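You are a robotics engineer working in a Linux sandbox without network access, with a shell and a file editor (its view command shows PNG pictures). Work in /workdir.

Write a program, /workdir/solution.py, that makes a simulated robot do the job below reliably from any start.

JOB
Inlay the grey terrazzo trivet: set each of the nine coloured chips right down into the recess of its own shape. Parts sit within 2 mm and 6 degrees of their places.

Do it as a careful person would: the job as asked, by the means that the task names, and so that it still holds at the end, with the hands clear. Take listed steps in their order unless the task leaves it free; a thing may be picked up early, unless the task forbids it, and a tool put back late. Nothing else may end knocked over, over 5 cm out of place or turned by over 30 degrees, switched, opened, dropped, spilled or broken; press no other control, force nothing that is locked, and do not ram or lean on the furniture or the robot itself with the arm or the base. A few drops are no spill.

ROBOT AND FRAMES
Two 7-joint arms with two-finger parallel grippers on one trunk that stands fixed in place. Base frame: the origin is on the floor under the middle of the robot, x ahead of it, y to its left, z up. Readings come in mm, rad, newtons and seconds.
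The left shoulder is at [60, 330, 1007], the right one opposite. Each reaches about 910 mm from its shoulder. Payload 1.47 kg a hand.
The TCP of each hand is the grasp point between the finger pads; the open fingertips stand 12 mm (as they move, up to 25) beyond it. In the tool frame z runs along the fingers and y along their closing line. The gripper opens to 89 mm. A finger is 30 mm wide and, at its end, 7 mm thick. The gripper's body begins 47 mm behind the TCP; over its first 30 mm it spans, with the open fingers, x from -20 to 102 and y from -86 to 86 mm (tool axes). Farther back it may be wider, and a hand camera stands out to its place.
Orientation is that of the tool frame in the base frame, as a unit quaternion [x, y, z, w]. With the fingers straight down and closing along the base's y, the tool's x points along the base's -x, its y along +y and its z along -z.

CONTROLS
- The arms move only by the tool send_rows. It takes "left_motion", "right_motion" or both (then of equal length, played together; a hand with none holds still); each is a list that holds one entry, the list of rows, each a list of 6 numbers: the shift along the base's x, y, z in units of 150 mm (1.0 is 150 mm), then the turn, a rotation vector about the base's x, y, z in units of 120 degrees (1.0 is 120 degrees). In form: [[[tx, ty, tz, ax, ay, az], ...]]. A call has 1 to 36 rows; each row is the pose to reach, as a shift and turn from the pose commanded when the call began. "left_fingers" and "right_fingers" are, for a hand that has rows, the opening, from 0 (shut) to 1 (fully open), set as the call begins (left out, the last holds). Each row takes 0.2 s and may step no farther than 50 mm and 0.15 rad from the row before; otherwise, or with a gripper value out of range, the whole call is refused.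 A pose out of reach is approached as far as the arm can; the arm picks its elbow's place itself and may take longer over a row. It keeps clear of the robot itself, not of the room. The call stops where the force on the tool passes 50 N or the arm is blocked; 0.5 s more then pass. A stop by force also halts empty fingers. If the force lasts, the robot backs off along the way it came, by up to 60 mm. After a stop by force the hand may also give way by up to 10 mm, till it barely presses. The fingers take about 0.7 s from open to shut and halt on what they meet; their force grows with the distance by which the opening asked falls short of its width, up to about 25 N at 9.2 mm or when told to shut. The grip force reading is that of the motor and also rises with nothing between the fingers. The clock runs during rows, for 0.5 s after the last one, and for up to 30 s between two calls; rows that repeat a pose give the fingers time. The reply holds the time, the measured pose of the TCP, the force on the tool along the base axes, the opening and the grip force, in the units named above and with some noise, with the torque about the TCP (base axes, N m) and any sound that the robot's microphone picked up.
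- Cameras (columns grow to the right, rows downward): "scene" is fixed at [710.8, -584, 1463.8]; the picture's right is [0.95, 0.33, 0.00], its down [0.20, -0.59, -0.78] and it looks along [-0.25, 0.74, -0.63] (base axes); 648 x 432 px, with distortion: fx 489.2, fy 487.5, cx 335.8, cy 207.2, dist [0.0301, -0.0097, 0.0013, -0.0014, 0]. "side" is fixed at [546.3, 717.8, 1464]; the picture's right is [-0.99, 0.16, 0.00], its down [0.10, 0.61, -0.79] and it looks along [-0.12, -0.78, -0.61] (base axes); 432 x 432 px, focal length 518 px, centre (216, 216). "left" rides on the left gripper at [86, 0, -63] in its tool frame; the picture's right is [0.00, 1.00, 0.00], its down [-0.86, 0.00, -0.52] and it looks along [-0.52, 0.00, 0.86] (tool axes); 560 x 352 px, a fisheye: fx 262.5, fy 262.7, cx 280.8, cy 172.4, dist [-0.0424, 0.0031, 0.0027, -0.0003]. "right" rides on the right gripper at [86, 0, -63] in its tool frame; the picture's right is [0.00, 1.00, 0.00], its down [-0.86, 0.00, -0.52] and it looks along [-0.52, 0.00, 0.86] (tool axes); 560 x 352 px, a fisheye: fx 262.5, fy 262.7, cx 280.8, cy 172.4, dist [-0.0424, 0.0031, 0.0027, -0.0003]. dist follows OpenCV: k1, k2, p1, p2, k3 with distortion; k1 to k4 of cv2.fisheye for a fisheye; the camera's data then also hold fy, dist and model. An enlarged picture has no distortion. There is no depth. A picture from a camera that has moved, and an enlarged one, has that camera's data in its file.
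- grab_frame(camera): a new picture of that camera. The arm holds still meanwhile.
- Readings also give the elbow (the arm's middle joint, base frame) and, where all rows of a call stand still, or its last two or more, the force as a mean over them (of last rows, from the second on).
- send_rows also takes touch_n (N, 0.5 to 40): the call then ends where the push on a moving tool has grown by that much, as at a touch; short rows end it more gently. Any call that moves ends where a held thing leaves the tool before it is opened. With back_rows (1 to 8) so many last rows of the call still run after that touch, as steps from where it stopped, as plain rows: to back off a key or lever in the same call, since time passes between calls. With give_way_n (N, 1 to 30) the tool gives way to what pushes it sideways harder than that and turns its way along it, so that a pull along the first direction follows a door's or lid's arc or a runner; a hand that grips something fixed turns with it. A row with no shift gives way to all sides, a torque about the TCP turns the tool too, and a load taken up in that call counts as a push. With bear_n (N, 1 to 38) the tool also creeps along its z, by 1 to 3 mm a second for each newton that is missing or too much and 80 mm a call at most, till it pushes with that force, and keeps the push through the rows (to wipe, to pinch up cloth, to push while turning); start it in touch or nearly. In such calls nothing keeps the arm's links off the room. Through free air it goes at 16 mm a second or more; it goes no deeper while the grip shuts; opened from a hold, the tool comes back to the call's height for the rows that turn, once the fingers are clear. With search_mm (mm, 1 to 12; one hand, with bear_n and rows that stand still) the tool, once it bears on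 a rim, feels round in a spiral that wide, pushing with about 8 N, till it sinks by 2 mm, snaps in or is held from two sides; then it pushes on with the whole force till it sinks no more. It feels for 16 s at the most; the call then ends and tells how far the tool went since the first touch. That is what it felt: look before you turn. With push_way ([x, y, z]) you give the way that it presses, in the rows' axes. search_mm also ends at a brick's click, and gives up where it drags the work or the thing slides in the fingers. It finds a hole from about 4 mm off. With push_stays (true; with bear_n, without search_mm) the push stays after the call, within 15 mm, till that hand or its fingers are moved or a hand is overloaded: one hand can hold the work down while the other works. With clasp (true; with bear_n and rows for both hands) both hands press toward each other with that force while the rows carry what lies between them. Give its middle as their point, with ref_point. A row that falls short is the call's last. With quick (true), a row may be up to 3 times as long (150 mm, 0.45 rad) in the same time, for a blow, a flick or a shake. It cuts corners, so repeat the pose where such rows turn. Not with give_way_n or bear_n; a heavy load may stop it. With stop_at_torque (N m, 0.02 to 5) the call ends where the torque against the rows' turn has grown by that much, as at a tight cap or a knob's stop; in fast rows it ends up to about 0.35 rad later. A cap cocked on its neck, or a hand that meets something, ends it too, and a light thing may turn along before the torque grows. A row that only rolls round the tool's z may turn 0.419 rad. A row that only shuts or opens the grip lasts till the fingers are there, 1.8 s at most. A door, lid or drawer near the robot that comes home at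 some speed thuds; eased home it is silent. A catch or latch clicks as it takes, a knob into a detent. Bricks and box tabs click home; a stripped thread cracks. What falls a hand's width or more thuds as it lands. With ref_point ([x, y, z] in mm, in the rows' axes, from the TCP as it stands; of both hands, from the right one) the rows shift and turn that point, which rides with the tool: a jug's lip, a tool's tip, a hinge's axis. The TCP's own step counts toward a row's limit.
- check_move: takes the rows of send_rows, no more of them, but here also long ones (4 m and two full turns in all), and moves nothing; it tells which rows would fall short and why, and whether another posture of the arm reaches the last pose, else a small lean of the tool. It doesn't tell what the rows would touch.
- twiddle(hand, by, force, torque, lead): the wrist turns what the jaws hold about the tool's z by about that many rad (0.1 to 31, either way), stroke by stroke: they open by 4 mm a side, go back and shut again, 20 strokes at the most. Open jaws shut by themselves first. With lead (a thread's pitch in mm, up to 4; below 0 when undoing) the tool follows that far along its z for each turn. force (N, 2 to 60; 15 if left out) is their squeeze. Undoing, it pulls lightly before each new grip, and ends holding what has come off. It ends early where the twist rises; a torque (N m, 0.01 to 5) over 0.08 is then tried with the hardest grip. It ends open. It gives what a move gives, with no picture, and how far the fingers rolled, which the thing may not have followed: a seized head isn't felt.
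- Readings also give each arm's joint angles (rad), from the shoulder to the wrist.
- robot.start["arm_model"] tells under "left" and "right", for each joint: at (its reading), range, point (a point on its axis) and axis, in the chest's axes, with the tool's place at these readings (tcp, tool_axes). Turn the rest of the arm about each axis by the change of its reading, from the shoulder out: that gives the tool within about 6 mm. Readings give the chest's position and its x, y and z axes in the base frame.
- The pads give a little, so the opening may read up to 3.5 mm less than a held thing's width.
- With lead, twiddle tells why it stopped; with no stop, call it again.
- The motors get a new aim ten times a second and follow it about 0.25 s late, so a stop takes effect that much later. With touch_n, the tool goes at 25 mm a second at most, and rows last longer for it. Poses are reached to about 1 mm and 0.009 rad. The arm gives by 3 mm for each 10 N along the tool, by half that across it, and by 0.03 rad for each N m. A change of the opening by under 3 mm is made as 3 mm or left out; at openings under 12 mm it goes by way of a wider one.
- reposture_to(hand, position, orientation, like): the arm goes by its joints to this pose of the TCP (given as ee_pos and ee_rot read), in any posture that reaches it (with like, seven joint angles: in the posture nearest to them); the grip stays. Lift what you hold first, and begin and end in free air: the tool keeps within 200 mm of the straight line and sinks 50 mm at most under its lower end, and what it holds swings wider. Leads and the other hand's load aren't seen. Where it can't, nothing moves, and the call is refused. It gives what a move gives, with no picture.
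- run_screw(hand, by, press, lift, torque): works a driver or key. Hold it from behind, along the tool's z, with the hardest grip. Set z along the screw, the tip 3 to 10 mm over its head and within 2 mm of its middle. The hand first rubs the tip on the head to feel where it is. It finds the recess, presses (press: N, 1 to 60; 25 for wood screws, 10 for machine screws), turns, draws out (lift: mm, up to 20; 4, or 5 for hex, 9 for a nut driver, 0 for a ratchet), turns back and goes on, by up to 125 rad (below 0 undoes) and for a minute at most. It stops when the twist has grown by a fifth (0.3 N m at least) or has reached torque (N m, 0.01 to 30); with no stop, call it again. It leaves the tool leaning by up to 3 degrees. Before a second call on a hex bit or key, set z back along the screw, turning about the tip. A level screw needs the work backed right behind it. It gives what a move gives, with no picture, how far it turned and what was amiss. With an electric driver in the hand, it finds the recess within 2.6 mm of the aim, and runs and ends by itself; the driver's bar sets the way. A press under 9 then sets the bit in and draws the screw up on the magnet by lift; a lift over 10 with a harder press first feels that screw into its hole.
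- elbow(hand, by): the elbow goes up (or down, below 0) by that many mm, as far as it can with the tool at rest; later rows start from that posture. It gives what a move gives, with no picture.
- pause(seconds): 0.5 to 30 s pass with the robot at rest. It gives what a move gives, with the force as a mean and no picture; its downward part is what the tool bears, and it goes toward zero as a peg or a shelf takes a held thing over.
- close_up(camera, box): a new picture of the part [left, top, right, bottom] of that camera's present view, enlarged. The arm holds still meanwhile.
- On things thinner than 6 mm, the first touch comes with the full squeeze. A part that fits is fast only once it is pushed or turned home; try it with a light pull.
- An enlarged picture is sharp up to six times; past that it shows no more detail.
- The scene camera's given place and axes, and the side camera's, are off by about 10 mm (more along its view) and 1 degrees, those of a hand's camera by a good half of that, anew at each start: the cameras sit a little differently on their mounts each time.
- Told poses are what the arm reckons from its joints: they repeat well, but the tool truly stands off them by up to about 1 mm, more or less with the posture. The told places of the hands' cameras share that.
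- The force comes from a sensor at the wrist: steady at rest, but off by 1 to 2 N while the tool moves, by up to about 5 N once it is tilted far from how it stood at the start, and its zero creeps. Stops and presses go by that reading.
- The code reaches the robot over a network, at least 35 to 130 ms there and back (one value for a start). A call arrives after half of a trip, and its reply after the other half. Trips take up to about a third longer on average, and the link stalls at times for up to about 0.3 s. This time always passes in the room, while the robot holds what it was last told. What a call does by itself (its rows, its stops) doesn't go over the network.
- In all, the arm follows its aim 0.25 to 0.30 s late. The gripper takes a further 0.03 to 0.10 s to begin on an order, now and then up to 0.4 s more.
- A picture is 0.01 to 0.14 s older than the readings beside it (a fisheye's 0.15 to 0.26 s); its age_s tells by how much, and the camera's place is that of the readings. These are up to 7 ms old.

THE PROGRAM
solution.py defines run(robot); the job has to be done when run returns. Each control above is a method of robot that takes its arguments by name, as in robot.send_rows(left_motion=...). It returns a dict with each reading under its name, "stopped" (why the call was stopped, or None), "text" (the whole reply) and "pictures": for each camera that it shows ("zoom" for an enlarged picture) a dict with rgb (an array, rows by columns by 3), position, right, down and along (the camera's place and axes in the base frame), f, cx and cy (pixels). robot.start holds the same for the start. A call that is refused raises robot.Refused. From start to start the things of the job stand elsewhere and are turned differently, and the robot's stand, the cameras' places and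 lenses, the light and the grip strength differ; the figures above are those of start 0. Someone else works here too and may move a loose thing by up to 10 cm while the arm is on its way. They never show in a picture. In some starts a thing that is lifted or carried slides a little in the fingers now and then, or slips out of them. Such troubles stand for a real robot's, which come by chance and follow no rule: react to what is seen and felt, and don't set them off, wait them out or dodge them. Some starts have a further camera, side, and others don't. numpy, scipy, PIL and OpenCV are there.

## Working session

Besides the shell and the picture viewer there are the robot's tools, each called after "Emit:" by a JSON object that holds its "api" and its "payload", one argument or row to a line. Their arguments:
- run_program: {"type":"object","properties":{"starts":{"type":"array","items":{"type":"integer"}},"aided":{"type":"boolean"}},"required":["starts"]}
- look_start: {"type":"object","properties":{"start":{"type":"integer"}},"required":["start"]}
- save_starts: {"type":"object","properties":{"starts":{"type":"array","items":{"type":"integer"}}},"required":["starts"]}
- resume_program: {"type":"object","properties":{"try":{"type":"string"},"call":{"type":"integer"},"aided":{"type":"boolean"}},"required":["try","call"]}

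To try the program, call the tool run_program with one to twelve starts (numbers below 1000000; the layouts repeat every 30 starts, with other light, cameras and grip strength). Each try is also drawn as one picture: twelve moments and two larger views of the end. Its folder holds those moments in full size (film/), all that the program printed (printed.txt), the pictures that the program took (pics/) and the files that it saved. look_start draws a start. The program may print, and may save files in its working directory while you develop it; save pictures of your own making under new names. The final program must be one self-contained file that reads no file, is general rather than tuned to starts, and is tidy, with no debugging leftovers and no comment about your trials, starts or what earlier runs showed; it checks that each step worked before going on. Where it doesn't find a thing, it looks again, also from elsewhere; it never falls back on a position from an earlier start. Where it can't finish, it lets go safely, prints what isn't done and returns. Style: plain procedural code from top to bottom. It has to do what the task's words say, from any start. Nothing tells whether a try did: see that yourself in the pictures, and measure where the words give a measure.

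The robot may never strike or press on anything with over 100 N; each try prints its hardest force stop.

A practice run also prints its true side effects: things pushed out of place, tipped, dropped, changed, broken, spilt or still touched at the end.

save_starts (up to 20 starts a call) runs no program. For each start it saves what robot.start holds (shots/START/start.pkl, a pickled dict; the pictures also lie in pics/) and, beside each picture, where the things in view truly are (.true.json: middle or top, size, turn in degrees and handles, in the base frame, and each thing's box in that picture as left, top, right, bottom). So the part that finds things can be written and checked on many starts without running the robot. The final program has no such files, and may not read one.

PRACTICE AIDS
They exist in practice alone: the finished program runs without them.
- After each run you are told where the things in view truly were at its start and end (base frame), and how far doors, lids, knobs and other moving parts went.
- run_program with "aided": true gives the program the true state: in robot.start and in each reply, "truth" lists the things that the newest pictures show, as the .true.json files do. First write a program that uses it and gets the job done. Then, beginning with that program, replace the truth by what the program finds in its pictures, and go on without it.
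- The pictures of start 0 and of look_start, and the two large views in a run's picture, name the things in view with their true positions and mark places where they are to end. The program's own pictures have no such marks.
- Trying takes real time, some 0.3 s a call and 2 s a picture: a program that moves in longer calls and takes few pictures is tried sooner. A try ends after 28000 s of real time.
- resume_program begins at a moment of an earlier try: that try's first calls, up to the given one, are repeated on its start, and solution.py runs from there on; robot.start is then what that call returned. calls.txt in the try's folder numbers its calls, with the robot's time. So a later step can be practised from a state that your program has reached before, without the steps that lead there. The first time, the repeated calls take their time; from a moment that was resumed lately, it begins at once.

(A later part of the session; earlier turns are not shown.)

```bash
cd /workdir && cat src/a_*.py src/b_*.py
```

```text
"""Inlay the terrazzo trivet: set each of the nine chips down into its own recess.

The hand cameras are calibrated on the trivet.  Chips and recesses are measured by fitting
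their outlines to enlarged pictures.  Each chip is gripped, measured again in the fingers,
lowered into its recess by feel, and checked.  A chip that no single grip can bring to its
recess is first set down on a free spot of the table; one that has tumbled is righted there.
After any mishap, and at the end, the trivet and all chips are looked at anew.
Lengths are in mm, angles in rad, and a pose is a 4 x 4 matrix.
"""
from contextlib import suppress
from functools import cache
from itertools import islice, product
from math import atan2, cos, hypot, sin
from operator import itemgetter
from types import SimpleNamespace

import cv2
import numpy as np
from numpy.lib.stride_tricks import sliding_window_view
from scipy.optimize import least_squares
from scipy.spatial.transform import Rotation

# ---------------------------------------------------------------- the parts

# A chip's frame lies in the middle of its top face; its outline runs anticlockwise.
OUTLINE = {
    "red": [(-23, -14), (23, -14), (9, 14), (-13, 14)],
    "yellow": [(20.5, 2), (4.5, 17), (-20.5, 17), (-15.5, -17), (14.5, -17)],
    "teal": [(-12, 11), (-24, -11), (12, -11), (24, 11)],
    "purple": [(20, -4), (12, 19), (-14, 19), (-20, 0), (-8, -19), (9, -19)],
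    "orange": [(-20, -16), (20, -16), (20, 2), (-2, 16), (-20, 16)],
    "green": [(20, -12), (25, 0), (12, 12), (-21, 12), (-25, 3), (-16, -12)],
    "blue": [(-21, -15), (9, -15), (21, 15), (-21, 15)],
    "pink": [(22, 8), (17, 18), (-22, 18), (-5, -18), (5, -18)],
    "black": [(23, -1), (20, 13), (-15, 13), (-23, -13), (3, -13)],
}
OUTLINE = {name: np.array(corners, float) for name, corners in OUTLINE.items()}
HALF_TURN_FITS = ("teal",)

# The trivet's pattern: x, y and degrees of each recess, from the middle of its top face.
PATTERN = {
    "red": (63.2, 66.1, -70), "yellow": (63.7, 2.6, 25), "teal": (61.0, -60.7, 50),
    "purple": (-0.5, 60.3, -25), "orange": (-0.1, -1.6, -105), "green": (0.3, -61.0, -40),
    "blue": (-59.2, 61.3, 70), "pink": (-59.0, 4.6, 110), "black": (-62.4, -60.5, 10),
}

# Colours against neutral grey, as log(red / green) and log(blue / green).
TINT = {
    "red": (1.0, 0.0), "yellow": (0.22, -1.1), "teal": (-0.85, -0.07), "purple": (0.38, 0.7),
    "orange": (0.5, -0.4), "green": (-0.5, -0.7), "blue": (-0.42, 0.6), "pink": (0.5, 0.17),
    "black": (0.0, 0.0), "cork": (0.28, -0.48),
}

CHIP_HEIGHT, BEVEL = 16.0, 0.4
CENTRE = np.array([0, 0, -CHIP_HEIGHT / 2])
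UPRIGHT, UPSIDE_DOWN, FIRST_SIDE = range(3)   # the face that a chip lies on
TRIVET_HALF, TRIVET_HEIGHT = 96.0, 14.0
RECESS_DEPTH, CORK_DEPTH, CHAMFER, PLAY = 6.0, 5.0, 1.1, 0.4

# ---------------------------------------------------------------- the robot

SIDE = {"left": 1, "right": -1}
SHOULDER = {hand: np.array([60.0, 330.0 * side, 1007.0]) for hand, side in SIDE.items()}
WRIST_BACK, WRIST_ASIDE = 246.8, 76.0   # the wrist's middle, seen from the TCP
STRETCH = 636.0                         # farthest that the wrist is taken from the shoulder
TURN_MARGIN = np.radians(30)            # kept from the ends of the last joint
FAR_LEAN = 0.7                          # beyond this lean, a turn of the tool may flip the wrist
FINGER_HALF, FINGER_THICK, FULL_OPENING = 15.0, 7.0, 88.8
MOUNT = np.array([[0, -0.8558, -0.5173, 86], [1, 0, 0, 0],
                  [0, -0.5173, 0.8558, -63], [0, 0, 0, 1.0]])   # a hand camera, as drawn


class Trouble(Exception):
    """A step did not work."""


class Slip(Trouble):
    """A chip has left the fingers."""


# ---------------------------------------------------------------- geometry

def pose_of(position, rotation):
    pose = np.eye(4)
    pose[:3, :3], pose[:3, 3] = rotation.as_matrix(), position
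    return pose


def flat_pose(x, y, z, yaw=0.0):
    return pose_of([x, y, z], Rotation.from_euler("z", yaw))


def small_pose(change):
    return pose_of(change[:3], Rotation.from_rotvec(change[3:6]))


def change_of(pose):
    return np.r_[pose[:3, 3], Rotation.from_matrix(pose[:3, :3]).as_rotvec()]


def yaw_of(pose):
    return np.arctan2(pose[1, 0], pose[0, 0])


def wrap(angle):
    return (angle + np.pi) % (2 * np.pi) - np.pi


def place(pose, points):
    """Points of a thing's own frame in the outer frame; flat points count as at height 0."""
    points = np.asarray(points, float)
    return points @ pose[:3, :points.shape[-1]].T + pose[:3, 3]


def at_height(outline, z):
    return np.c_[outline, np.full(len(outline), z)]


def rectangle(x0, x1, y0, y1):
    return np.array([(x0, y0), (x1, y0), (x1, y1), (x0, y1)], float)


def sides_of(outline):
    """Outward normals of an anticlockwise outline's sides, and their distances from 0."""
    along = np.roll(outline, -1, 0) - outline
    normals = np.c_[along[:, 1], -along[:, 0]] / np.linalg.norm(along, axis=1)[:, None]
    return normals, (normals * outline).sum(1)


def grown(outline, by):
    normals, _ = sides_of(outline)
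    before = np.roll(normals, 1, 0)
    return outline + by * (normals + before) / (1 + (normals * before).sum(1))[:, None]


def apart(one, other):
    """The level distance between two points."""
    return hypot(one[0] - other[0], one[1] - other[1])


def recess_pose(name, z=0.0):
    x, y, degrees = PATTERN[name]
    return flat_pose(x, y, z, np.radians(degrees))


def seat_pose(job, name):
    """The pose of a chip that lies right down in its recess."""
    return job.trivet @ recess_pose(name, CHIP_HEIGHT - RECESS_DEPTH)


@cache
def chip_corners(name):
    full, inner = OUTLINE[name], grown(OUTLINE[name], -BEVEL)
    return np.vstack([at_height(inner, 0), at_height(full, -BEVEL),
                      at_height(full, BEVEL - CHIP_HEIGHT), at_height(inner, -CHIP_HEIGHT)])


@cache
def skin_of(name):
    """Points all over a chip's surface."""
    outline = OUTLINE[name]
    rim = np.vstack(np.linspace(outline, np.roll(outline, -1, 0), 24, endpoint=False))
    walls = [at_height(rim, z) for z in np.linspace(-CHIP_HEIGHT, 0, 9)]
    faces = [at_height(share * rim, z) for share in (0.2, 0.4, 0.6, 0.8) for z in (-CHIP_HEIGHT, 0)]
    return np.vstack(walls + faces)


def lowest(name, pose):
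    return place(pose, chip_corners(name))[:, 2].min()


def resting(name, pose, point):
    """The chip's pose, shifted so that it rests with its centre over the point."""
    centre = place(pose, CENTRE)
    return flat_pose(*(np.asarray(point) - [*centre[:2], lowest(name, pose)])) @ pose


def rolled(name, side, angle):
    """A chip upside down with that side toward +x, then rolled over that side by the angle."""
    x, y = sides_of(OUTLINE[name])[0][side]
    pose = pose_of([0, 0, 0], Rotation.from_euler("YXZ", [angle, np.pi, -atan2(y, x)]))
    return resting(name, pose, [0, 0, 0])


def tipping(name, pose, angle):
    """The motion that tips a chip which stands on a side over its edge, toward its underside."""
    edge = np.r_[place(pose, 2 * CENTRE)[:2], lowest(name, pose)]
    axis = np.cross(pose[:3, 2], [0, 0, 1])
    return pose_of(edge, Rotation.from_rotvec(angle * axis)) @ flat_pose(*-edge)


def lie_of(name, pose):
    """The face that a chip most nearly lies on, its tilt, and its pose without that tilt."""
    normals = np.vstack([[0, 0, -1], [0, 0, 1], at_height(sides_of(OUTLINE[name])[0], 0)])
    normals = normals @ pose[:3, :3].T
    face = int(normals[:, 2].argmin())
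    tilt = np.arccos(min(-normals[face, 2], 1.0))
    axis = np.cross(normals[face], [0, 0, -1]) / np.sinc(tilt / np.pi)
    centre = place(pose, CENTRE)
    return face, tilt, pose_of(centre, Rotation.from_rotvec(axis)) @ flat_pose(*-centre) @ pose


def table_height(job):
    return job.trivet[2, 3] - TRIVET_HEIGHT


def lies_ready(job, name, pose):
    """Tells whether a chip lies upright and flat on the table."""
    return pose[2, 2] > 0.9999 and abs(lowest(name, pose) - table_height(job)) < 1


def set_top(job, height):
    """Each arm reckons heights a little differently; carry all parts to this one's level."""
    shift = height - job.trivet[2, 3]
    for pose in (job.trivet, *job.chips.values()):
        pose[2, 3] += shift


# ---------------------------------------------------------------- moving an arm

def tool_rotation(yaw, lean):
    """Fingers down, then leant about the closing line toward the camera's side, and turned."""
    return Rotation.from_euler("ZY", [yaw, lean + np.pi])


def tool_angles(matrix):
    """The yaw and lean that come nearest to a tool's orientation."""
    return atan2(-matrix[0, 1], matrix[1, 1]), atan2(matrix[2, 0], -matrix[2, 2])


def fingertip_length(opening):
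    """How far the fingertips stand beyond the TCP; they swing on 55 mm links."""
    return np.sqrt(55.0 ** 2 - (opening / 2 - 8.9) ** 2) - 30.0


def stretch(hand, position, yaw, lean):
    """The distance of the wrist from the shoulder."""
    dx, dy, dz = SHOULDER[hand] - position
    ahead, aside = dx * cos(yaw) + dy * sin(yaw), dy * cos(yaw) - dx * sin(yaw)
    x, z = dz * sin(lean) - ahead * cos(lean), -ahead * sin(lean) - dz * cos(lean)
    return hypot(hypot(x, aside) - WRIST_ASIDE, z + WRIST_BACK)


def within_reach(hand, position, yaw, lean):
    """The position, drawn level toward the shoulder as far as needed."""
    position = np.array(position, float)
    for _ in range(200):
        if stretch(hand, position, yaw, lean) <= STRETCH + 4:
            break
        position[:2] += 0.004 * (SHOULDER[hand] - position)[:2]
    return position


def bearing(hand, position):
    return atan2(position[1] - SHOULDER[hand][1], position[0] - SHOULDER[hand][0])


def wrist_turn(hand, position, yaw):
    """How far the last joint stands from the end of its one turn, for a tool at this yaw."""
    return SIDE[hand] * (yaw - bearing(hand, position)) % (2 * np.pi)


def yaw_at_turn(hand, position, turn):
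    return bearing(hand, position) + SIDE[hand] * turn


def can_reach(hand, position, yaw, lean):
    """A hand that leans far must also point away from its shoulder."""
    leeway = np.pi - TURN_MARGIN if -0.25 < lean < FAR_LEAN else 0.6
    return (abs(wrist_turn(hand, position, yaw) - np.pi) < leeway
            and stretch(hand, position, yaw, lean) < STRETCH)


def read_arm(arm, reply):
    arm.position = np.array(reply[arm.hand + "_ee_pos"], float)
    arm.rotation = Rotation.from_quat(reply[arm.hand + "_ee_rot"])
    arm.opening = reply[arm.hand + "_grip_width"]
    arm.push = reply[arm.hand + "_force"][2]
    arm.joints = reply[arm.hand + "_joint angles"]


def aim_at_readings(arm):
    """Take the measured pose for the commanded one, as the robot does after a stop."""
    arm.aim, arm.aim_rotation = arm.position.copy(), arm.rotation
    yaw, arm.lean = tool_angles(arm.rotation.as_matrix())
    about = yaw_at_turn(arm.hand, arm.position, arm.joints[6] + np.pi)
    arm.yaw = about + wrap(yaw - about)


def new_arm(start, hand):
    arm = SimpleNamespace(hand=hand, lens=start["pictures"][hand], mount=MOUNT.copy(),
                          grey=np.zeros(2), top=None, parked=False, load=None)
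    read_arm(arm, start)
    aim_at_readings(arm)
    return arm


def tool_pose(arm):
    return pose_of(arm.position, arm.rotation)


def send(job, arm, poses, opening=None, **options):
    """Play (position, rotation) pairs as one call; tells whether it reached the last."""
    rows = [np.r_[(position - arm.aim) / 150,
                  (rotation * arm.aim_rotation.inv()).as_rotvec() / np.radians(120)].tolist()
            for position, rotation in poses]
    options[arm.hand + "_motion"] = [rows]
    if opening is not None:
        options[arm.hand + "_fingers"] = float(np.clip(opening / FULL_OPENING, 0, 1))
    try:
        reply = job.robot.send_rows(**options)
    except job.robot.Refused:
        aim_at_readings(arm)
        return False
    read_arm(arm, reply)
    position, rotation = poses[-1]
    miss = (arm.rotation * rotation.inv()).as_rotvec()
    short = "out of reach" in reply["text"] and (
        np.linalg.norm(arm.position - position) > 4 or np.linalg.norm(miss) > 0.04)
    reached = not reply["stopped"] and not short
    if reached:
        # The readings scatter about the commanded pose, so they correct it only by a share.
        arm.aim = position + 0.2 * (arm.position - position)
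        arm.aim_rotation = Rotation.from_rotvec(0.2 * miss) * rotation
    else:
        aim_at_readings(arm)
    if arm.load and arm.opening < arm.load.width - 4:
        name, arm.load = arm.load.name, None
        job.last_seen[name] = arm.position
        raise Slip(f"the {name} chip slipped out of the fingers")
    return reached


def move(job, arm, position, yaw=None, lean=None, step=40.0, opening=None, **options):
    """Go in a line, within reach and the way round that the wrist allows."""
    yaw = arm.yaw if yaw is None else yaw_at_turn(
        arm.hand, position, wrist_turn(arm.hand, position, yaw))
    lean = arm.lean if lean is None else lean
    begin, end = np.r_[arm.aim, arm.yaw, arm.lean], np.r_[position, yaw, lean]
    askew = (arm.aim_rotation * tool_rotation(arm.yaw, arm.lean).inv()).as_rotvec()
    count = 1 + int(max(np.linalg.norm((end - begin)[:3]) / step,
                        (np.linalg.norm((end - begin)[3:]) + np.linalg.norm(askew)) / 0.12))
    shares = np.arange(1, count + 1) / count
    per_call = 18 if abs(yaw - arm.yaw) > 2.4 else 33
    arm.parked = False
    for first in range(0, count, per_call):
        poses = []
        for share in shares[first:first + per_call]:
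            way = begin + share * (end - begin)
            rotation = Rotation.from_rotvec((1 - share) * askew) * tool_rotation(*way[3:])
            poses.append((within_reach(arm.hand, way[:3], *way[3:]), rotation))
        if share == 1:
            poses += [poses[-1]] * 2
        arm.yaw, arm.lean = way[3:]
        if not send(job, arm, poses, opening if first == 0 else None, **options):
            return False
    return True


def set_fingers(job, arm, opening):
    send(job, arm, [(arm.aim, arm.aim_rotation)] * 5, opening)


def travel_height(job, arm, lean):
    """TCP height at which the fingertips and a held chip pass over the parts."""
    hang = 25 * cos(lean) + FINGER_HALF * abs(sin(lean))
    if arm.load:
        held = pose_of([0, 0, 0], tool_rotation(0, lean)) @ arm.load.pose
        hang = max(hang, -lowest(arm.load.name, held))
    tops = [place(pose, chip_corners(name))[:, 2].max() for name, pose in job.chips.items()]
    seated_top = job.trivet[2, 3] + CHIP_HEIGHT - RECESS_DEPTH
    return max([seated_top, *tops]) + (9 if arm.load else 20) + hang


def rise(job, arm):
    clear = travel_height(job, arm, arm.lean)
    if arm.aim[2] < clear - 2:
        move(job, arm, [*arm.aim[:2], clear], step=15)


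def travel(job, arm, position, yaw, lean, opening=None):
    """Rise clear of the parts, then go to a pose above them."""
    if job.trivet is not None:
< truncated lines 384-759 >
...])
        return [edge_misses(view, edges, trivet, view.tool @ mount)[edges.agrees]
                / np.sqrt(edges.agrees.sum()) for view, edges in sights]

    def residuals(changes):
        return np.concatenate([*misses(changes), changes[9:11] * 50])

    changes = least_squares(residuals, np.zeros(12), x_scale="jac").x
    if max(np.linalg.norm(part) for part in misses(changes)) > 0.9:
        return False
    trivet = job.trivet @ small_pose(changes[6:])
    set_top(job, trivet[2, 3])
    job.trivet = flat_pose(*trivet[:3, 3], yaw_of(trivet))
    arm.mount, arm.top = MOUNT @ small_pose(changes[:6]), trivet[2, 3]
    greys = []
    for view, _ in sights:
        view.camera = view.tool @ arm.mount
        tint = from_above(view, view.tint, job.trivet, 88, 2.0)
        greys.append(tint[from_above(view, view.hidden, job.trivet, 88, 2.0, 1) == 0])
    greys = np.vstack(greys)
    warmth = greys[:, 0] - greys[:, 1]
    arm.grey = arm.grey + np.median(greys[warmth < np.percentile(warmth, 65)], axis=0)
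    return True


# ---------------------------------------------------------------- the chips

# How freely a chip is fitted: its shifts along, and its turns about, x, y and z.
LYING = [10, 10, 0.1, 0.002, 0.002, 0.3]
FREE = [10, 10, 10, 0.4, 0.4, 0.4]
NUDGED = [1, 1, 1, 0.03, 0.03, 0.03]

STRIP = np.array([-135, 230])   # the bench before and behind the trivet's middle


def silhouette(corners, eye):
    rays = corners - eye
    along = -eye / np.linalg.norm(eye)
    flat = rays @ np.linalg.svd(along[None])[2][1:].T / (rays @ along)[:, None]
    return corners[cv2.convexHull(np.float32(1000 * flat), returnPoints=False).ravel()]


def fit_chip(views, name, expected, spread, reaches=(4, 2, 1.2, 1.2), frame=None, glare=True):
    """Fit a chip's pose; the spread counts in the given frame, or else along the base's axes.

    Where glare may wash the colour out, steps in brightness count as its edges too, and
    its top face may be all that shows in one view.
    """
    frame = flat_pose(*place(expected, CENTRE)) if frame is None else frame
    inner = np.linalg.inv(frame) @ expected
    corners = place(inner, chip_corners(name))
    sights = []
    for view in views:
        image = unlikeness(view, name)
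        if glare:
            image = np.dstack([image - 0.85 * view.light * (name == "black"), view.light])
        sights.append((view, image))
    fit = fit_outline(sights, lambda eye: [silhouette(corners, eye)], frame, spread, reaches)
    if glare and len(views) == 1 and fit.agreement < 0.7:
        top = fit_outline(sights, lambda _: [corners[:len(OUTLINE[name])]], frame, spread, reaches)
        if top.agreement > fit.agreement + 0.15 and top.length >= fit.length:
            fit = top
    fit.pose = fit.pose @ inner
    return fit


def fit_lying(view, name, pose):
    """Fit a chip that should lie at about this pose; a poor fit is begun anew from all round."""
    fits = [fit_chip([view], name, pose, LYING)]
    if fits[0].agreement < 0.9:
        for way in np.arange(8) * np.pi / 4:
            shifted = flat_pose(1.5 * cos(way), 1.5 * sin(way), 0) @ pose
            fits.append(fit_chip([view], name, shifted, LYING, (1.5, 1, 1)))
    return max(fits, key=lambda fit: fit.agreement)


def likely_spots(view, name, middle, half):
    """The few points about the middle, with scores, where a patch of this chip's colour lies."""
    pitch = 2.0
    flat = from_above(view, unlikeness(view, name), flat_pose(*middle), half, pitch)
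    shown = np.float32(from_above(view, view.hidden, flat_pose(*middle), half, pitch, 1) == 0)
    ys, xs = np.mgrid[-20:21, -20:21] * pitch
    radius, eighth = np.hypot(xs, ys), np.floor(np.arctan2(ys, xs) * 4 / np.pi) % 8
    means, shares = [], []
    for part in [radius < 11] + [(abs(radius - 33) < 4) & (eighth == i) for i in range(8)]:
        kernel = np.float32(part) / part.sum()
        shares.append(cv2.filter2D(shown, -1, kernel))
        means.append(cv2.filter2D(flat * shown, -1, kernel) / np.maximum(shares[-1], 1e-3))
    around = np.array(shares[1:])
    contrast = (np.clip(means[1:] - means[0], -0.6, 0.6) * around).sum(0)
    contrast *= (shares[0] > 0.7) / np.maximum(around.sum(0), 6)
    contrast += 0.05 * (np.mean(means[1:], axis=0) - means[0]) * (contrast > 0.2)
    spots = []
    for _ in range(4):
        _, score, _, spot = cv2.minMaxLoc(contrast)
        if score < 0.25:
            break
        spots.append((score, middle + np.r_[(np.array(spot) - len(flat) // 2) * pitch, 0]))
        cv2.circle(contrast, spot, 14, 0, -1)
    return spots


def edge_maps(view, name, point, half):
    """How clearly the chip's colour ends at each mm about the point, for 36 ways outward."""
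    pitch, plane = 0.5, flat_pose(*point)
    flat = from_above(view, unlikeness(view, name), plane, half, pitch)
    shown = cv2.dilate(from_above(view, view.hidden, plane, half, pitch, 1), np.ones((7, 7))) == 0
    ys, xs = np.mgrid[-16:17, -16:17] * pitch
    rises = []
    for way in np.radians(np.arange(0, 180, 10)):
        out, along = xs * cos(way) + ys * sin(way), ys * cos(way) - xs * sin(way)
        kernel = out * np.exp(-0.5 * ((out / 0.5) ** 2 + (along / 3.5) ** 2))
        rises.append(cv2.filter2D(flat, -1, 2 * kernel / abs(kernel).sum()) * shown)
    rises = np.vstack([rises, np.negative(rises)])
    maps = np.tanh(rises / 0.2) * (rises / (rises.max(0) + 1e-3)) ** 2
    maps = np.maximum(maps, -0.6 * maps * (name == "black"))   # a shadow may be darker still
    disc = cv2.getStructuringElement(cv2.MORPH_ELLIPSE, (7, 7))
    return np.array([cv2.dilate(layer, disc)[::2, ::2] for layer in maps])


def rim_of(corners, eye):
    """Points round a chip's outline as the eye sees it at height 0, and their outward angles."""
    flat = corners + (eye - corners) * corners[:, 2:] / (corners[:, 2:] - eye[2])
    rim = cv2.convexHull(np.float32(flat[:, :2]))[:, 0]
    sides = np.roll(rim, -1, 0) - rim
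    run = np.r_[0, np.cumsum(np.linalg.norm(sides, axis=1))]
    at = np.interp(np.linspace(0, run[-1], 48, endpoint=False), run, np.arange(len(run)))
    side = at.astype(int)
    points = rim[side] + (at - side)[:, None] * sides[side]
    return points, np.arctan2(-sides[side, 0], sides[side, 1])


def likely_poses(view, name, point, stances, window, lifts):
    """Poses near the point, best first, at which the chip's outline lies on edges of its colour."""
    size = 42
    maps = sliding_window_view(edge_maps(view, name, point, size + window),
                               (2 * window + 1,) * 2, (1, 2))
    eye, peaks = view.camera[:3, 3] - point, []

    def match(pose, lift):
        points, ways = rim_of(place(pose, chip_corners(name)) + eye * lift / eye[2], eye)
        x, y = np.round(np.clip(points, -size, size) + size).astype(int).T
        scores = maps[np.round(np.degrees(ways) / 10).astype(int), y, x].mean(0)
        _, score, _, spot = cv2.minMaxLoc(scores)
        return score, flat_pose(*point + np.r_[np.array(spot) - window, 0]) @ pose

    for stance in stances:
        trials = [max((match(flat_pose(0, 0, -CHIP_HEIGHT, yaw) @ stance, lift) for lift in lifts),
                      key=itemgetter(0)) for yaw in np.radians(np.arange(0, 360, 6))]
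        peaks += [trial for i, trial in enumerate(trials)
                  if trial[0] >= max(trials[i - 1][0], trials[(i + 1) % len(trials)][0])]
    return [pose for _, pose in sorted(peaks, key=itemgetter(0), reverse=True)]


def match_upright(view, name, point):
    """The best fit of an upright chip whose top lies near the point."""
    fits = [fit_chip([view], name, pose, LYING, (3, 2, 1.2, 1.2), glare=False)
            for pose in likely_poses(view, name, point, [rolled(name, 0, np.pi)], 20, [0])[:4]]
    return max(fits, key=lambda fit: fit.agreement * (fit.length > 60))


def is_possible(job, name, pose):
    """Tells whether a chip could lie so, not sunk in the table, the trivet or another chip."""
    if any(np.linalg.norm(place(other - pose, CENTRE)) < 14 for other in job.chips.values()):
        return False
    skin = place(np.linalg.inv(job.trivet) @ pose, skin_of(name))
    over_trivet = abs(skin[:, :2]).max(1) < TRIVET_HALF - 4
    return (skin[:, 2] > -np.where(over_trivet, RECESS_DEPTH, TRIVET_HEIGHT) - 3).all()


def match_anyhow(job, views, name, point):
    """A chip's pose, in any stance and at any height, or None; the first view is from above."""
    stances = [rolled(name, 0, 0), rolled(name, 0, np.pi)]
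    stances += [rolled(name, side, angle) for side in range(len(OUTLINE[name]))
                for angle in np.radians([45, 90, 135])]
    fits, glare = [], name == "black"
    for pose in likely_poses(views[0], name, point, stances, 32, [0, 14])[:12]:
        ray = views[0].camera[:3, 3] - place(pose, CENTRE)
        fits += [fit_chip(views, name, flat_pose(*(ray * lift / ray[2])) @ pose, FREE,
                          (4, 2.5, 1.8, 1.2, 1.2), glare=glare) for lift in (0, 7, 14, 23)]
    fits = [fit for fit in fits if fit.length > 150 and is_possible(job, name, fit.pose)]
    best = max((fit.agreement for fit in fits), default=0)
    # A chip may differ from its mirror image by less than the views differ from each other.
    judged = [(np.mean([fit_chip([view], name, fit.pose, NUDGED, (1.5, 1.2, 1.2), glare=glare)
                        .closeness for view in views]), fit.pose)
              for fit in fits if fit.agreement > max(best - 0.15, 0.4)]
    closeness, pose = max(judged, key=itemgetter(0), default=(0, None))
    note('  anyhow', name, best, closeness)
    return pose if best + closeness > 1.05 else None


def is_near(name, pose, seat, shift, turn):
    """Tells whether a chip lies about at its seat, seen from above."""
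    offset = np.linalg.inv(seat) @ pose
    twists = [offset] + [offset @ flat_pose(0, 0, 0, np.pi)] * (name in HALF_TURN_FITS)
    return (hypot(*offset[:2, 3]) < shift and offset[2, 3] < RECESS_DEPTH + 3
            and min(np.linalg.norm(change_of(twist)[3:]) for twist in twists) < turn)


def looks_seated(view, name, seat):
    fit = fit_lying(view, name, seat)
    note(' seated', name, show(np.linalg.inv(seat) @ fit.pose), fit.agreement, fit.length)
    return fit.agreement > 0.55 and is_near(name, fit.pose, seat, 2.0, 0.06)


def looks_empty(job, view, name):
    """Tells whether a recess shows its cork floor."""
    floor = skin_of(name) * [0.6, 0.6, 0]
    pixels = project(view, place(job.trivet @ recess_pose(name, -CORK_DEPTH), floor))
    note(' cork', name, (sample(unlikeness(view, "cork"), pixels, 1) < 0.4).mean())
    return (sample(unlikeness(view, "cork"), pixels, 1) < 0.4).mean() > 0.45


def mark_seated(job, name):
    job.chips[name] = seat_pose(job, name)
    job.seated.add(name)


def forget(job, name):
    job.last_seen[name] = place(job.chips.pop(name), CENTRE)
    job.seated.discard(name)


def study(job, name, point):
    """Measure a chip near the point from three sides, however it lies; tells if it is there."""
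    arm = nearer_arm(job, point)
    point = np.r_[point[:2], table_height(job) + CHIP_HEIGHT]
    before, above, after = [look_from(job, arm, point + [0, 0, 5], 200, 55, turn, lean)
                            for turn, lean in ((100, -8), (180, 31), (260, -8))]
    views = [with_heights(job, view, name) for view in (above, before, after)]
    found = match_anyhow(job, views, name, point)
    note('STUDY', name, point, show(np.eye(4) if found is None else found), *([0, 0, 0] if found is None else [lie_of(name, found)[0], np.degrees(lie_of(name, found)[1]), lowest(name, found) - table_height(job)]), 0.0 if found is None else 1.0, 0)
    if found is None:
        return False
    _, tilt, level = lie_of(name, found)
    # Only the trivet has steps low enough to hold a chip at a slight tilt.
    pose = level if tilt < np.radians(10 if beside_trivet(job, found[:3, 3]) else 4) else found
    for support in (table_height(job), job.trivet[2, 3]):
        if -4 < lowest(name, pose) - support < 2.5 and pose is level:
            pose = resting(name, pose, [*place(pose, CENTRE)[:2], support])
    job.chips[name] = pose
    return True


def is_taken(job, point):
    return any(apart(place(pose, CENTRE), point) < 15 for pose in job.chips.values())


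def beside_trivet(job, point, margin=15):
    return abs(place(np.linalg.inv(job.trivet), point)[:2]).max() > TRIVET_HALF + margin


def survey(job, middle, distance, half):
    """Look down for the missing chips; take those that plainly lie ready, return other leads."""
    arm = nearer_arm(job, middle)
    middle = np.r_[middle[:2], table_height(job) + CHIP_HEIGHT]
    view = look_from(job, arm, middle, distance, half)
    leads = [(score, name, spot) for name in OUTLINE if name not in job.chips
             for score, spot in likely_spots(view, name, middle, half + 20)
             if job.strip[0] < spot[0] < job.strip[1]]
    finds = [(match_upright(view, name, spot), name) for _, name, spot in leads
             if name not in job.doubted and beside_trivet(job, spot)]
    for fit, name in sorted(finds, key=lambda find: -find[0].agreement):
        point = fit.pose[:3, 3]
        if name in job.chips or is_taken(job, point) or fit.agreement < 0.6 or fit.length < 60:
            continue
        if fit.agreement < 0.9 or fit.length < 110:
            fit = match_upright(look(job, arm, square_about(point, 45)), name, point)
        note('search', name, show(fit.pose), fit.agreement)
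        if fit.agreement > 0.75 and fit.length > 90:
            job.chips[name] = lie_of(name, fit.pose)[2]
    return leads


def places_to_study(job, name, leads):
    """The leads for a chip and the places round where it was last seen, the likeliest first."""
    leads = [(score, spot) for score, of, spot in leads if of == name]
    if name in job.last_seen:
        last = job.last_seen[name]
        leads += [(0.5, last)] + [(0.2, last + [55 * cos(way), 55 * sin(way), 0])
                                  for way in np.arange(6) * np.pi / 3]
        leads = [(score - apart(spot, last) / 250, spot) for score, spot in leads]
    leads.sort(key=lambda lead: 0.2 * is_taken(job, lead[1]) - lead[0])
    return [spot for _, spot in leads]


def find_chips(job):
    """Find all chips whose place is not known: first near the trivet, then farther out."""
    tried = {name: [] for name in OUTLINE}
    for aside, distance, half, most in ((215, 330, 150, 4), (330, 380, 220, 12)):
        leads = []
        for side in (SIDE[job.hand], 0, -SIDE[job.hand]):
            if len(job.chips) < len(OUTLINE):
                leads += survey(job, job.trivet[:3, 3] + [20, side * aside, 0], distance, half)
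        for name in OUTLINE:
            for spot in places_to_study(job, name, leads):
                if (name not in job.chips and len(tried[name]) < most
                        and all(apart(spot, other) > 15 for other in tried[name])):
                    tried[name].append(spot)
                    study(job, name, spot)
```

```bash
cd /workdir && sed -n 380,437p src/a_base.py; sed -n 1,325p src/b_vision.py
```

```text
def travel(job, arm, position, yaw, lean, opening=None):
    """Rise clear of the parts, then go to a pose above them."""
    if job.trivet is not None:
        rise(job, arm)
        position = [*position[:2], max(position[2], travel_height(job, arm, lean))]
    if arm.lean > FAR_LEAN >= lean:
        move(job, arm, arm.aim, lean=FAR_LEAN / 2)
    elif lean > FAR_LEAN >= arm.lean:
        move(job, arm, [*position[:2], max(position[2], arm.aim[2])], yaw, step=30)
    if move(job, arm, position, yaw, lean, step=30, opening=opening):
        return
    if arm.load is None:
        park(job, arm)
        if move(job, arm, position, yaw, lean, step=30, opening=opening):
            return
    raise Trouble(f"the {arm.hand} hand was stopped on its way")


def twist_of(arm):
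    """How far the upper arm or the forearm is rolled out of its upright posture."""
    return max(abs(arm.joints[2]), abs(arm.joints[4]) / 3)


def park(job, arm):
    """Take a hand up and back, out of the other's way, and set its elbow upright again."""
    if arm.parked:
        return
    home, turn = SHOULDER[arm.hand] + [340, 130 * SIDE[arm.hand], 90], np.radians(150)
    if arm.aim[2] < home[2] - 60:
        move(job, arm, [*arm.aim[:2], home[2] - 60], step=25)
    yaw = yaw_at_turn(arm.hand, home, turn)
    move(job, arm, home, yaw, 0.0)
    if twist_of(arm) > 0.25:
        upright = [-SIDE[arm.hand] * bearing(arm.hand, home), -0.4, 0, 2.0, 0, 1.5, turn - np.pi]
        with suppress(job.robot.Refused):
            read_arm(arm, job.robot.reposture_to(
                hand=arm.hand, position=home.tolist(), like=[float(angle) for angle in upright],
                orientation=tool_rotation(yaw, 0).as_quat().tolist()))
            aim_at_readings(arm)
    arm.parked = True


def take_arm(job, hand):
    """Make room for this hand, and return it."""
    for arm in job.arms.values():
        if arm.hand != hand or twist_of(arm) > 0.7:
            park(job, arm)
    job.hand, arm = hand, job.arms[hand]
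    if arm.top is not None:
        set_top(job, arm.top)
    return arm


def nearer_arm(job, point):
    """The arm in use, unless the point lies well on the other one's side."""
    other = "right" if job.hand == "left" else "left"
    return take_arm(job, other if point[1] * SIDE[other] > 90 else job.hand)


# ---------------------------------------------------------------- pictures

def look(job, arm, points):
    """An enlarged picture of the hand camera that shows these points."""
    lens = arm.lens
    camera = pose_of(arm.position, arm.rotation) @ arm.mount
    rays = place(np.linalg.inv(camera), points)
    aside = np.linalg.norm(rays[:, :2], axis=1) + 1e-9
    angle = np.minimum(np.arctan2(aside, rays[:, 2]), 0.72)
    radius = angle * np.polyval([*lens["dist"][3::-1], 1], angle ** 2)
    pixels = lens["f"] * rays[:, :2] * (radius / aside)[:, None] + [lens["cx"], lens["cy"]]
    size = np.array(lens["rgb"].shape[1::-1])
    middle = (pixels.min(0) + pixels.max(0)) / 2
    half = np.maximum(np.ptp(pixels, axis=0) / 2, 45)
    box = np.r_[np.maximum(middle - half, 0), np.minimum(middle + half, size)]
    picture = job.robot.close_up(camera=arm.hand, box=[int(v) for v in box])["pictures"]["zoom"]
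    # The picture's axes give the tool's orientation more finely than the readings do.
    axes = np.array([picture["right"], picture["down"], picture["along"]]).T
    tool = pose_of(arm.position, Rotation.from_matrix(axes @ MOUNT[:3, :3].T))
    logs = np.log(cv2.GaussianBlur(picture["rgb"].astype(np.float32), (0, 0), 0.8) + 6)
    view = SimpleNamespace(
        tool=tool, camera=tool @ arm.mount, f=picture["f"],
        centre=np.array([picture["cx"], picture["cy"]]), light=logs.mean(2),
        tint=(logs[..., ::2] - logs[..., 1:2] - arm.grey).astype(np.float32),
        hidden=np.zeros(logs.shape[:2], np.uint8), heights=np.zeros(logs.shape[:2], np.float32))
    hide_fingers(view, arm.opening)
    return view


def project(view, points, camera=None):
    rays = place(np.linalg.inv(view.camera if camera is None else camera), points)
    return view.f * rays[..., :2] / np.maximum(rays[..., 2:], 1.0) + view.centre


def sample(image, pixels, outside=0):
    pixels = np.asarray(pixels, np.float32)
    grid = pixels.reshape(len(pixels), -1, 2)
    values = cv2.remap(image, grid[..., 0], grid[..., 1], cv2.INTER_LINEAR,
                       borderValue=(outside,) * 4)
    return values.reshape(pixels.shape[:-1] + image.shape[2:])


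def cover(image, pixels, value=1):
    hull = cv2.convexHull(np.round(16 * np.clip(pixels, -2e4, 2e4)).astype(np.int32))
    return cv2.fillConvexPoly(image, hull, value, shift=4)


def hide_fingers(view, opening):
    tip, inner = fingertip_length(opening), opening / 2 - 1.5
    for side in (1, -1):
        for outer, end in ((inner + FINGER_THICK + 3, tip + 1.5), (inner + 18, tip - 16),
                           (inner + 50, tip - 32)):
            base = rectangle(-FINGER_HALF - 2, FINGER_HALF + 2, side * inner, side * outer)
            block = np.vstack([at_height(base, end), at_height(base, -40)])
            cover(view.hidden, project(view, place(view.tool, block)))


def with_heights(job, view, name):
    """Mark how high each ray meets the trivet or another chip; what lies lower is hidden."""
    square = TRIVET_HALF * rectangle(-1, 1, -1, 1)
    parts = [(job.trivet, square, TRIVET_HEIGHT)]
    parts += [(pose, OUTLINE[of], CHIP_HEIGHT) for of, pose in job.chips.items() if of != name]
    layers = [place(pose, at_height(outline, z)) for pose, outline, height in parts
              for z in np.arange(-height, 1, 2)]
    for layer in sorted(layers, key=lambda layer: layer[:, 2].min()):
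        cover(view.heights, project(view, layer), layer[:, 2].min())
    return view


def masked(view, hidden):
    return SimpleNamespace(**{**vars(view), "hidden": hidden})


def chip_pixels(view, name, pose, margin=0.0):
    outline = grown(OUTLINE[name], margin)
    block = np.vstack([at_height(outline, margin), at_height(outline, -CHIP_HEIGHT)])
    return project(view, place(pose, block))


def square_about(point, half):
    return place(flat_pose(*point), rectangle(-half, half, -half, half))


def from_above(view, image, pose, half, pitch, outside=0):
    """The picture laid flat on a pose's plane: columns along its x, rows along its y."""
    ticks = np.arange(-round(half / pitch), round(half / pitch) + 1) * pitch
    return sample(image, project(view, place(pose, np.dstack(np.meshgrid(ticks, ticks)))), outside)


def unlikeness(view, name):
    """A picture that is near 0 in this chip's colour and near 1 on neutral things."""
    if name == "black":
        strength = np.linalg.norm(view.tint, axis=2)
        return view.light + 1.5 * np.clip(strength - 0.25, 0, 0.5)
    tint = np.array(TINT[name], np.float32)
    along = view.tint @ tint / (tint @ tint)
    across = view.tint @ (tint[::-1] * np.float32([1, -1])) / (tint @ tint)
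    off_hue = np.maximum(abs(across) / np.maximum(along, 0.7) - 0.12, 0)
    return np.minimum(np.hypot(np.maximum(1 - along / 0.75, 0), 3 * off_hue), 1.3)


# ---------------------------------------------------------------- fitting outlines

def find_edges(view, image, pose, loops, reach):
    """Points along the loops, each with the steepest outward rise of the picture near it.

    If the picture has a second layer, a step either way in that one counts a little too.
    """
    points, normals = [], []
    for loop in loops:
        corners = project(view, place(pose, loop))
        for i in range(len(loop)):
            length = np.linalg.norm(loop[i] - loop[i - 1])
            way = corners[i] - corners[i - 1]
            if length < 3.5 or np.linalg.norm(way) < 6:
                continue
            normal = np.array([way[1], -way[0]]) / np.linalg.norm(way)
            normal *= np.sign(normal @ (corners[i] - corners.mean(0)))
            for share in np.linspace(1.5 / length, 1 - 1.5 / length, int(length / 2) + 1):
                points.append(loop[i - 1] + share * (loop[i] - loop[i - 1]))
                normals.append(normal)
    points, normals = np.array(points).reshape(-1, 3), np.array(normals).reshape(-1, 2)
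    pixels = project(view, place(pose, points))
    scale = view.f / np.maximum(place(np.linalg.inv(view.camera) @ pose, points)[:, 2], 1.0)
    edges = SimpleNamespace(points=points, normals=normals, scale=scale, pixels=pixels,
                            rise=np.zeros(len(points)), seen=np.zeros(len(points), bool))
    if len(points) == 0:
        return edges
    pitch = max(0.5 / np.median(scale), reach / 24)
    span = max(3, round(0.25 / pitch))
    ticks = np.arange(-round(reach / pitch) - span, round(reach / pitch) + span + 1) * pitch
    across = (normals * scale[:, None])[:, None, None]
    grid = (pixels[:, None, None] + ticks[:, None, None] * across
            + np.linspace(-1, 1, 7)[:, None] * across[..., ::-1] * [1, -1])
    profile = sample(image, grid).mean(2)
    kernel = np.sign(np.arange(-span, span + 1, dtype=np.float32))[None] / span
    rise = cv2.filter2D(profile, -1, kernel)[:, span:-span]
    if rise.ndim == 3:
        rise = np.maximum(rise[..., 0], 0) + 0.4 * np.tanh(abs(rise[..., 1]) * 1.5)
    blind = (sample(view.hidden, grid, 1).max(2) > 0).astype(np.uint8)
    blind = cv2.dilate(blind, np.ones((1, 2 * span + 1), np.uint8))[:, span:-span] > 0
    ticks = ticks[span:-span]
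    rise[blind] = 0
    best = (rise * np.exp(-0.5 * (ticks / reach) ** 2)).argmax(1)
    edges.rise = rise[np.arange(len(points)), best]
    near = abs(np.arange(len(ticks)) - best[:, None]) <= span
    weights = np.maximum(rise - 0.6 * edges.rise[:, None], 0) * near + 1e-9
    edges.pixels = pixels + normals * (scale * (weights @ ticks) / weights.sum(1))[:, None]
    edges.seen = ~blind[:, len(ticks) // 2]
    edges.seen &= place(pose, points)[:, 2] > sample(view.heights, pixels) - 2
    return edges


def edge_misses(view, edges, pose, camera=None):
    """How far the edges found lie outside those of the thing at this pose."""
    pixels = project(view, place(pose, edges.points), camera)
    return ((edges.pixels - pixels) * edges.normals).sum(1) / edges.scale


def fit_outline(sights, loops_from, expected, spread, reaches):
    """Fit a thing's pose to (view, picture) pairs; spread says how far it may be from expected.

    loops_from(eye) gives its outlines as seen from that point of its own frame.  A seventh
    unknown takes up the swell that blur gives to all edges alike.  The result holds the pose,
    the share and the length of the outline in view that agrees with it, a finer measure of
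    how close it lies, and the edges found.
    """
    change = np.zeros(7)
    stiffness = np.diag(1 / np.square([*spread, 0.3]))
    for reach in reaches:
        pose = expected @ small_pose(change)
        found = [find_edges(view, image, pose,
                            loops_from(place(np.linalg.inv(pose), view.camera[:3, 3])), reach)
                 for view, image in sights]
        seen = np.concatenate([edges.seen for edges in found])
        if seen.sum() < 12:
            return SimpleNamespace(pose=pose, agreement=0.0, closeness=0.0, length=0.0, edges=found, swell=0.0)

        def misses_at(trial):
            return np.concatenate([edge_misses(view, edges, expected @ small_pose(trial))
                                   for (view, _), edges in zip(sights, found)]) - trial[6]

        misses = misses_at(change)
        slopes = np.array([misses_at(change + 1e-4 * unit) - misses for unit in np.eye(7)]).T / 1e-4
        rise = np.concatenate([edges.rise for edges in found])
        trust = seen * np.clip(rise / 0.2, 0, 1) * 1000 / seen.sum()
        step = np.zeros(7)
        for width in np.geomspace(reach, reach / 5, 6):
            weights = trust / (1 + ((misses + slopes @ step) / width) ** 2) ** 2
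            step = np.linalg.solve(slopes.T * weights @ slopes + stiffness,
                                   -slopes.T * weights @ misses - stiffness @ change)
        change += step
        change[6] = np.clip(change[6], -0.5, 0.5)
    tolerance = np.concatenate([np.maximum(0.3, 0.8 / edges.scale) for edges in found])
    misses = np.where(seen & (rise > 0.08), abs(misses_at(change)), np.inf)
    agrees = misses < tolerance
    for edges, part in zip(found, np.split(agrees, np.cumsum([len(e.seen) for e in found])[:-1])):
        edges.agrees = part
    return SimpleNamespace(pose=expected @ small_pose(change), agreement=agrees.sum() / seen.sum(),
                           length=2.0 * agrees.sum(), edges=found, swell=change[6],
                           closeness=np.exp(-0.5 * (misses[seen] / 0.15) ** 2).mean())


# ---------------------------------------------------------------- the trivet

def floor_loops(names, eye):
    """The part of each recess's cork floor that is seen from the eye, drawn on the top face."""
    loops = []
    for name in names:
        outline, floor = place(recess_pose(name), OUTLINE[name])[:, :2], None
        for wider, depth in ((PLAY + CHAMFER, 0), (PLAY, CHAMFER), (PLAY, CORK_DEPTH)):
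            rim = grown(outline, wider)
            rim = np.float32(rim + (eye[:2] - rim) * depth / (eye[2] + depth))
            floor = rim if floor is None else cv2.intersectConvexConvex(floor, rim)[1]
            if floor is None:
                break
        else:
            loops.append(at_height(floor.reshape(-1, 2), 0))
    return loops


def fit_trivet(job, view, expected, spread, reaches, name=None):
    """Fit the trivet's pose to the cork floors of its empty recesses, hinged on the named one."""
    frame = recess_pose(name) if name else np.eye(4)
    back = np.linalg.inv(frame)
    empty = [name for name in PATTERN if name not in job.seated]

    def loops_from(eye):
        return [place(back, loop) for loop in floor_loops(empty, place(frame, eye))]

    shown = masked(view, view.hidden.copy())
    for other, pose in job.chips.items():
        if other in job.seated:
            pose = expected @ recess_pose(other, CHIP_HEIGHT - RECESS_DEPTH)
        cover(shown.hidden, chip_pixels(view, other, pose, 1.0))
    image = view.tint[..., 1] - view.tint[..., 0]
    fit = fit_outline([(shown, image)], loops_from, expected @ frame, spread, reaches)
    fit.pose = fit.pose @ back
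    return fit


def match_trivet(job, view, middle, half, heights, yaws):
    """The pose within half of the middle at which the pattern matches the picture best."""
    pitch, size = 2.0, 45
    pattern = np.zeros((2 * size + 1, 2 * size + 1, 2), np.float32)
    for name in PATTERN:
        cover(pattern, place(recess_pose(name), OUTLINE[name])[:, :2] / pitch + size,
              TINT[name if name in job.seated else "cork"])
    tint = cv2.GaussianBlur(view.tint, (0, 0), 1.5) * (view.hidden == 0)[..., None]
    best = (-1.0, None)
    for z in heights:
        for yaw in yaws:
            plane = flat_pose(middle[0], middle[1], z, yaw)
            flat = from_above(view, tint, plane, half + size * pitch, pitch)
            flat += np.random.default_rng(0).normal(0, 0.03, flat.shape).astype(np.float32)
            scores = cv2.matchTemplate(flat, pattern, cv2.TM_CCOEFF_NORMED)
            _, score, _, spot = cv2.minMaxLoc(scores)
            if score > best[0]:
                best = (score, plane @ flat_pose(*(np.array(spot) - len(scores) // 2) * pitch, 0))
    return best


def look_from(job, arm, point, distance, half, turn=180, lean=31):
    """A picture of a square about the point; the default angles, in degrees, look straight down."""
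    yaw, lean = yaw_at_turn(arm.hand, point, np.radians(turn)), np.radians(lean)
    ahead = tool_rotation(yaw, lean).apply(place(MOUNT, [0, 0, distance]))
    travel(job, arm, np.asarray(point) - ahead, yaw, lean, FULL_OPENING)
    return look(job, arm, square_about(point, half))


def trivet_in(job, view, middle, heights):
    """The trivet's pose in a wide picture, or None."""
    rise = 0.1 if len(heights) == 1 else 20
    _, pose = match_trivet(job, view, middle, 170, heights, np.radians(np.arange(0, 360, 6)))
    score, pose = match_trivet(job, view, pose[:3, 3], 30, pose[2, 3] + np.linspace(-rise, rise, 7),
                               yaw_of(pose) + np.radians(np.arange(-4, 5)))
    fit = fit_trivet(job, view, pose, [20, 20, rise, 0.02, 0.02, 0.2], (5, 3, 2, 2))
    note('trivet', score, show(pose), fit.agreement, fit.length, show(fit.pose))
    if fit.agreement > 0.6 and fit.length > 200:
        pose = flat_pose(*fit.pose[:3, 3], yaw_of(fit.pose))
    return pose if score > 0.5 else None


def find_trivet(job):
    """Search the bench in front of the robot for the trivet, at any turn."""
    level = SHOULDER["left"][2] - 150
    heights = level + np.arange(-100, 101, 25)
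    places = [(620, y) for y in (0, 150, -200, 350, -400)]
    if job.trivet is not None:
        level = job.trivet[2, 3]
        heights, places = [level], [job.trivet[:2, 3], *places]
    for middle in places:
        view = look_from(job, nearer_arm(job, middle), [*middle, level], 380, 240)
        pose = trivet_in(job, view, middle, heights)
        if pose is None:
            continue
        # A pose known from close by is the better one, unless the trivet has been moved.
        corners = rectangle(-65, 65, -65, 65)
        if job.trivet is None or abs(place(pose, corners) - place(job.trivet, corners)).max() > 3.5:
            job.trivet = pose
        return
    raise Trouble("the trivet was not found")


def calibrate(job, arm):
    """Find how the camera truly sits on the hand, from views of the trivet all round."""
    sights = []
    for turn, lean in ((45, -10), (110, 10), (180, 31), (180, 0), (250, 10), (315, -10)):
        middle = job.trivet[:3, 3]
        view = look_from(job, arm, middle, 200, 85, turn, lean)
        _, pose = match_trivet(job, view, middle, 35, middle[2] + np.array([-10, 0, 10]),
                               yaw_of(job.trivet) + np.radians([-3, 0, 3]))
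        fit = fit_trivet(job, view, pose, [20, 20, 20, 0.05, 0.05, 0.2], (6, 4, 2, 1.2, 1.2))
        if fit.agreement > 0.7 and fit.length > 250:
            sights.append((view, fit.edges[0]))
    if len(sights) < 5:
        return False

    def misses(changes):
        trivet, mount = job.trivet @ small_pose(changes[6:]), MOUNT @ small_pose(changes[:6])
        return [edge_misses(view, edges, trivet, view.tool @ mount)[edges.agrees]
                / np.sqrt(edges.agrees.sum()) for view, edges in sights]
```

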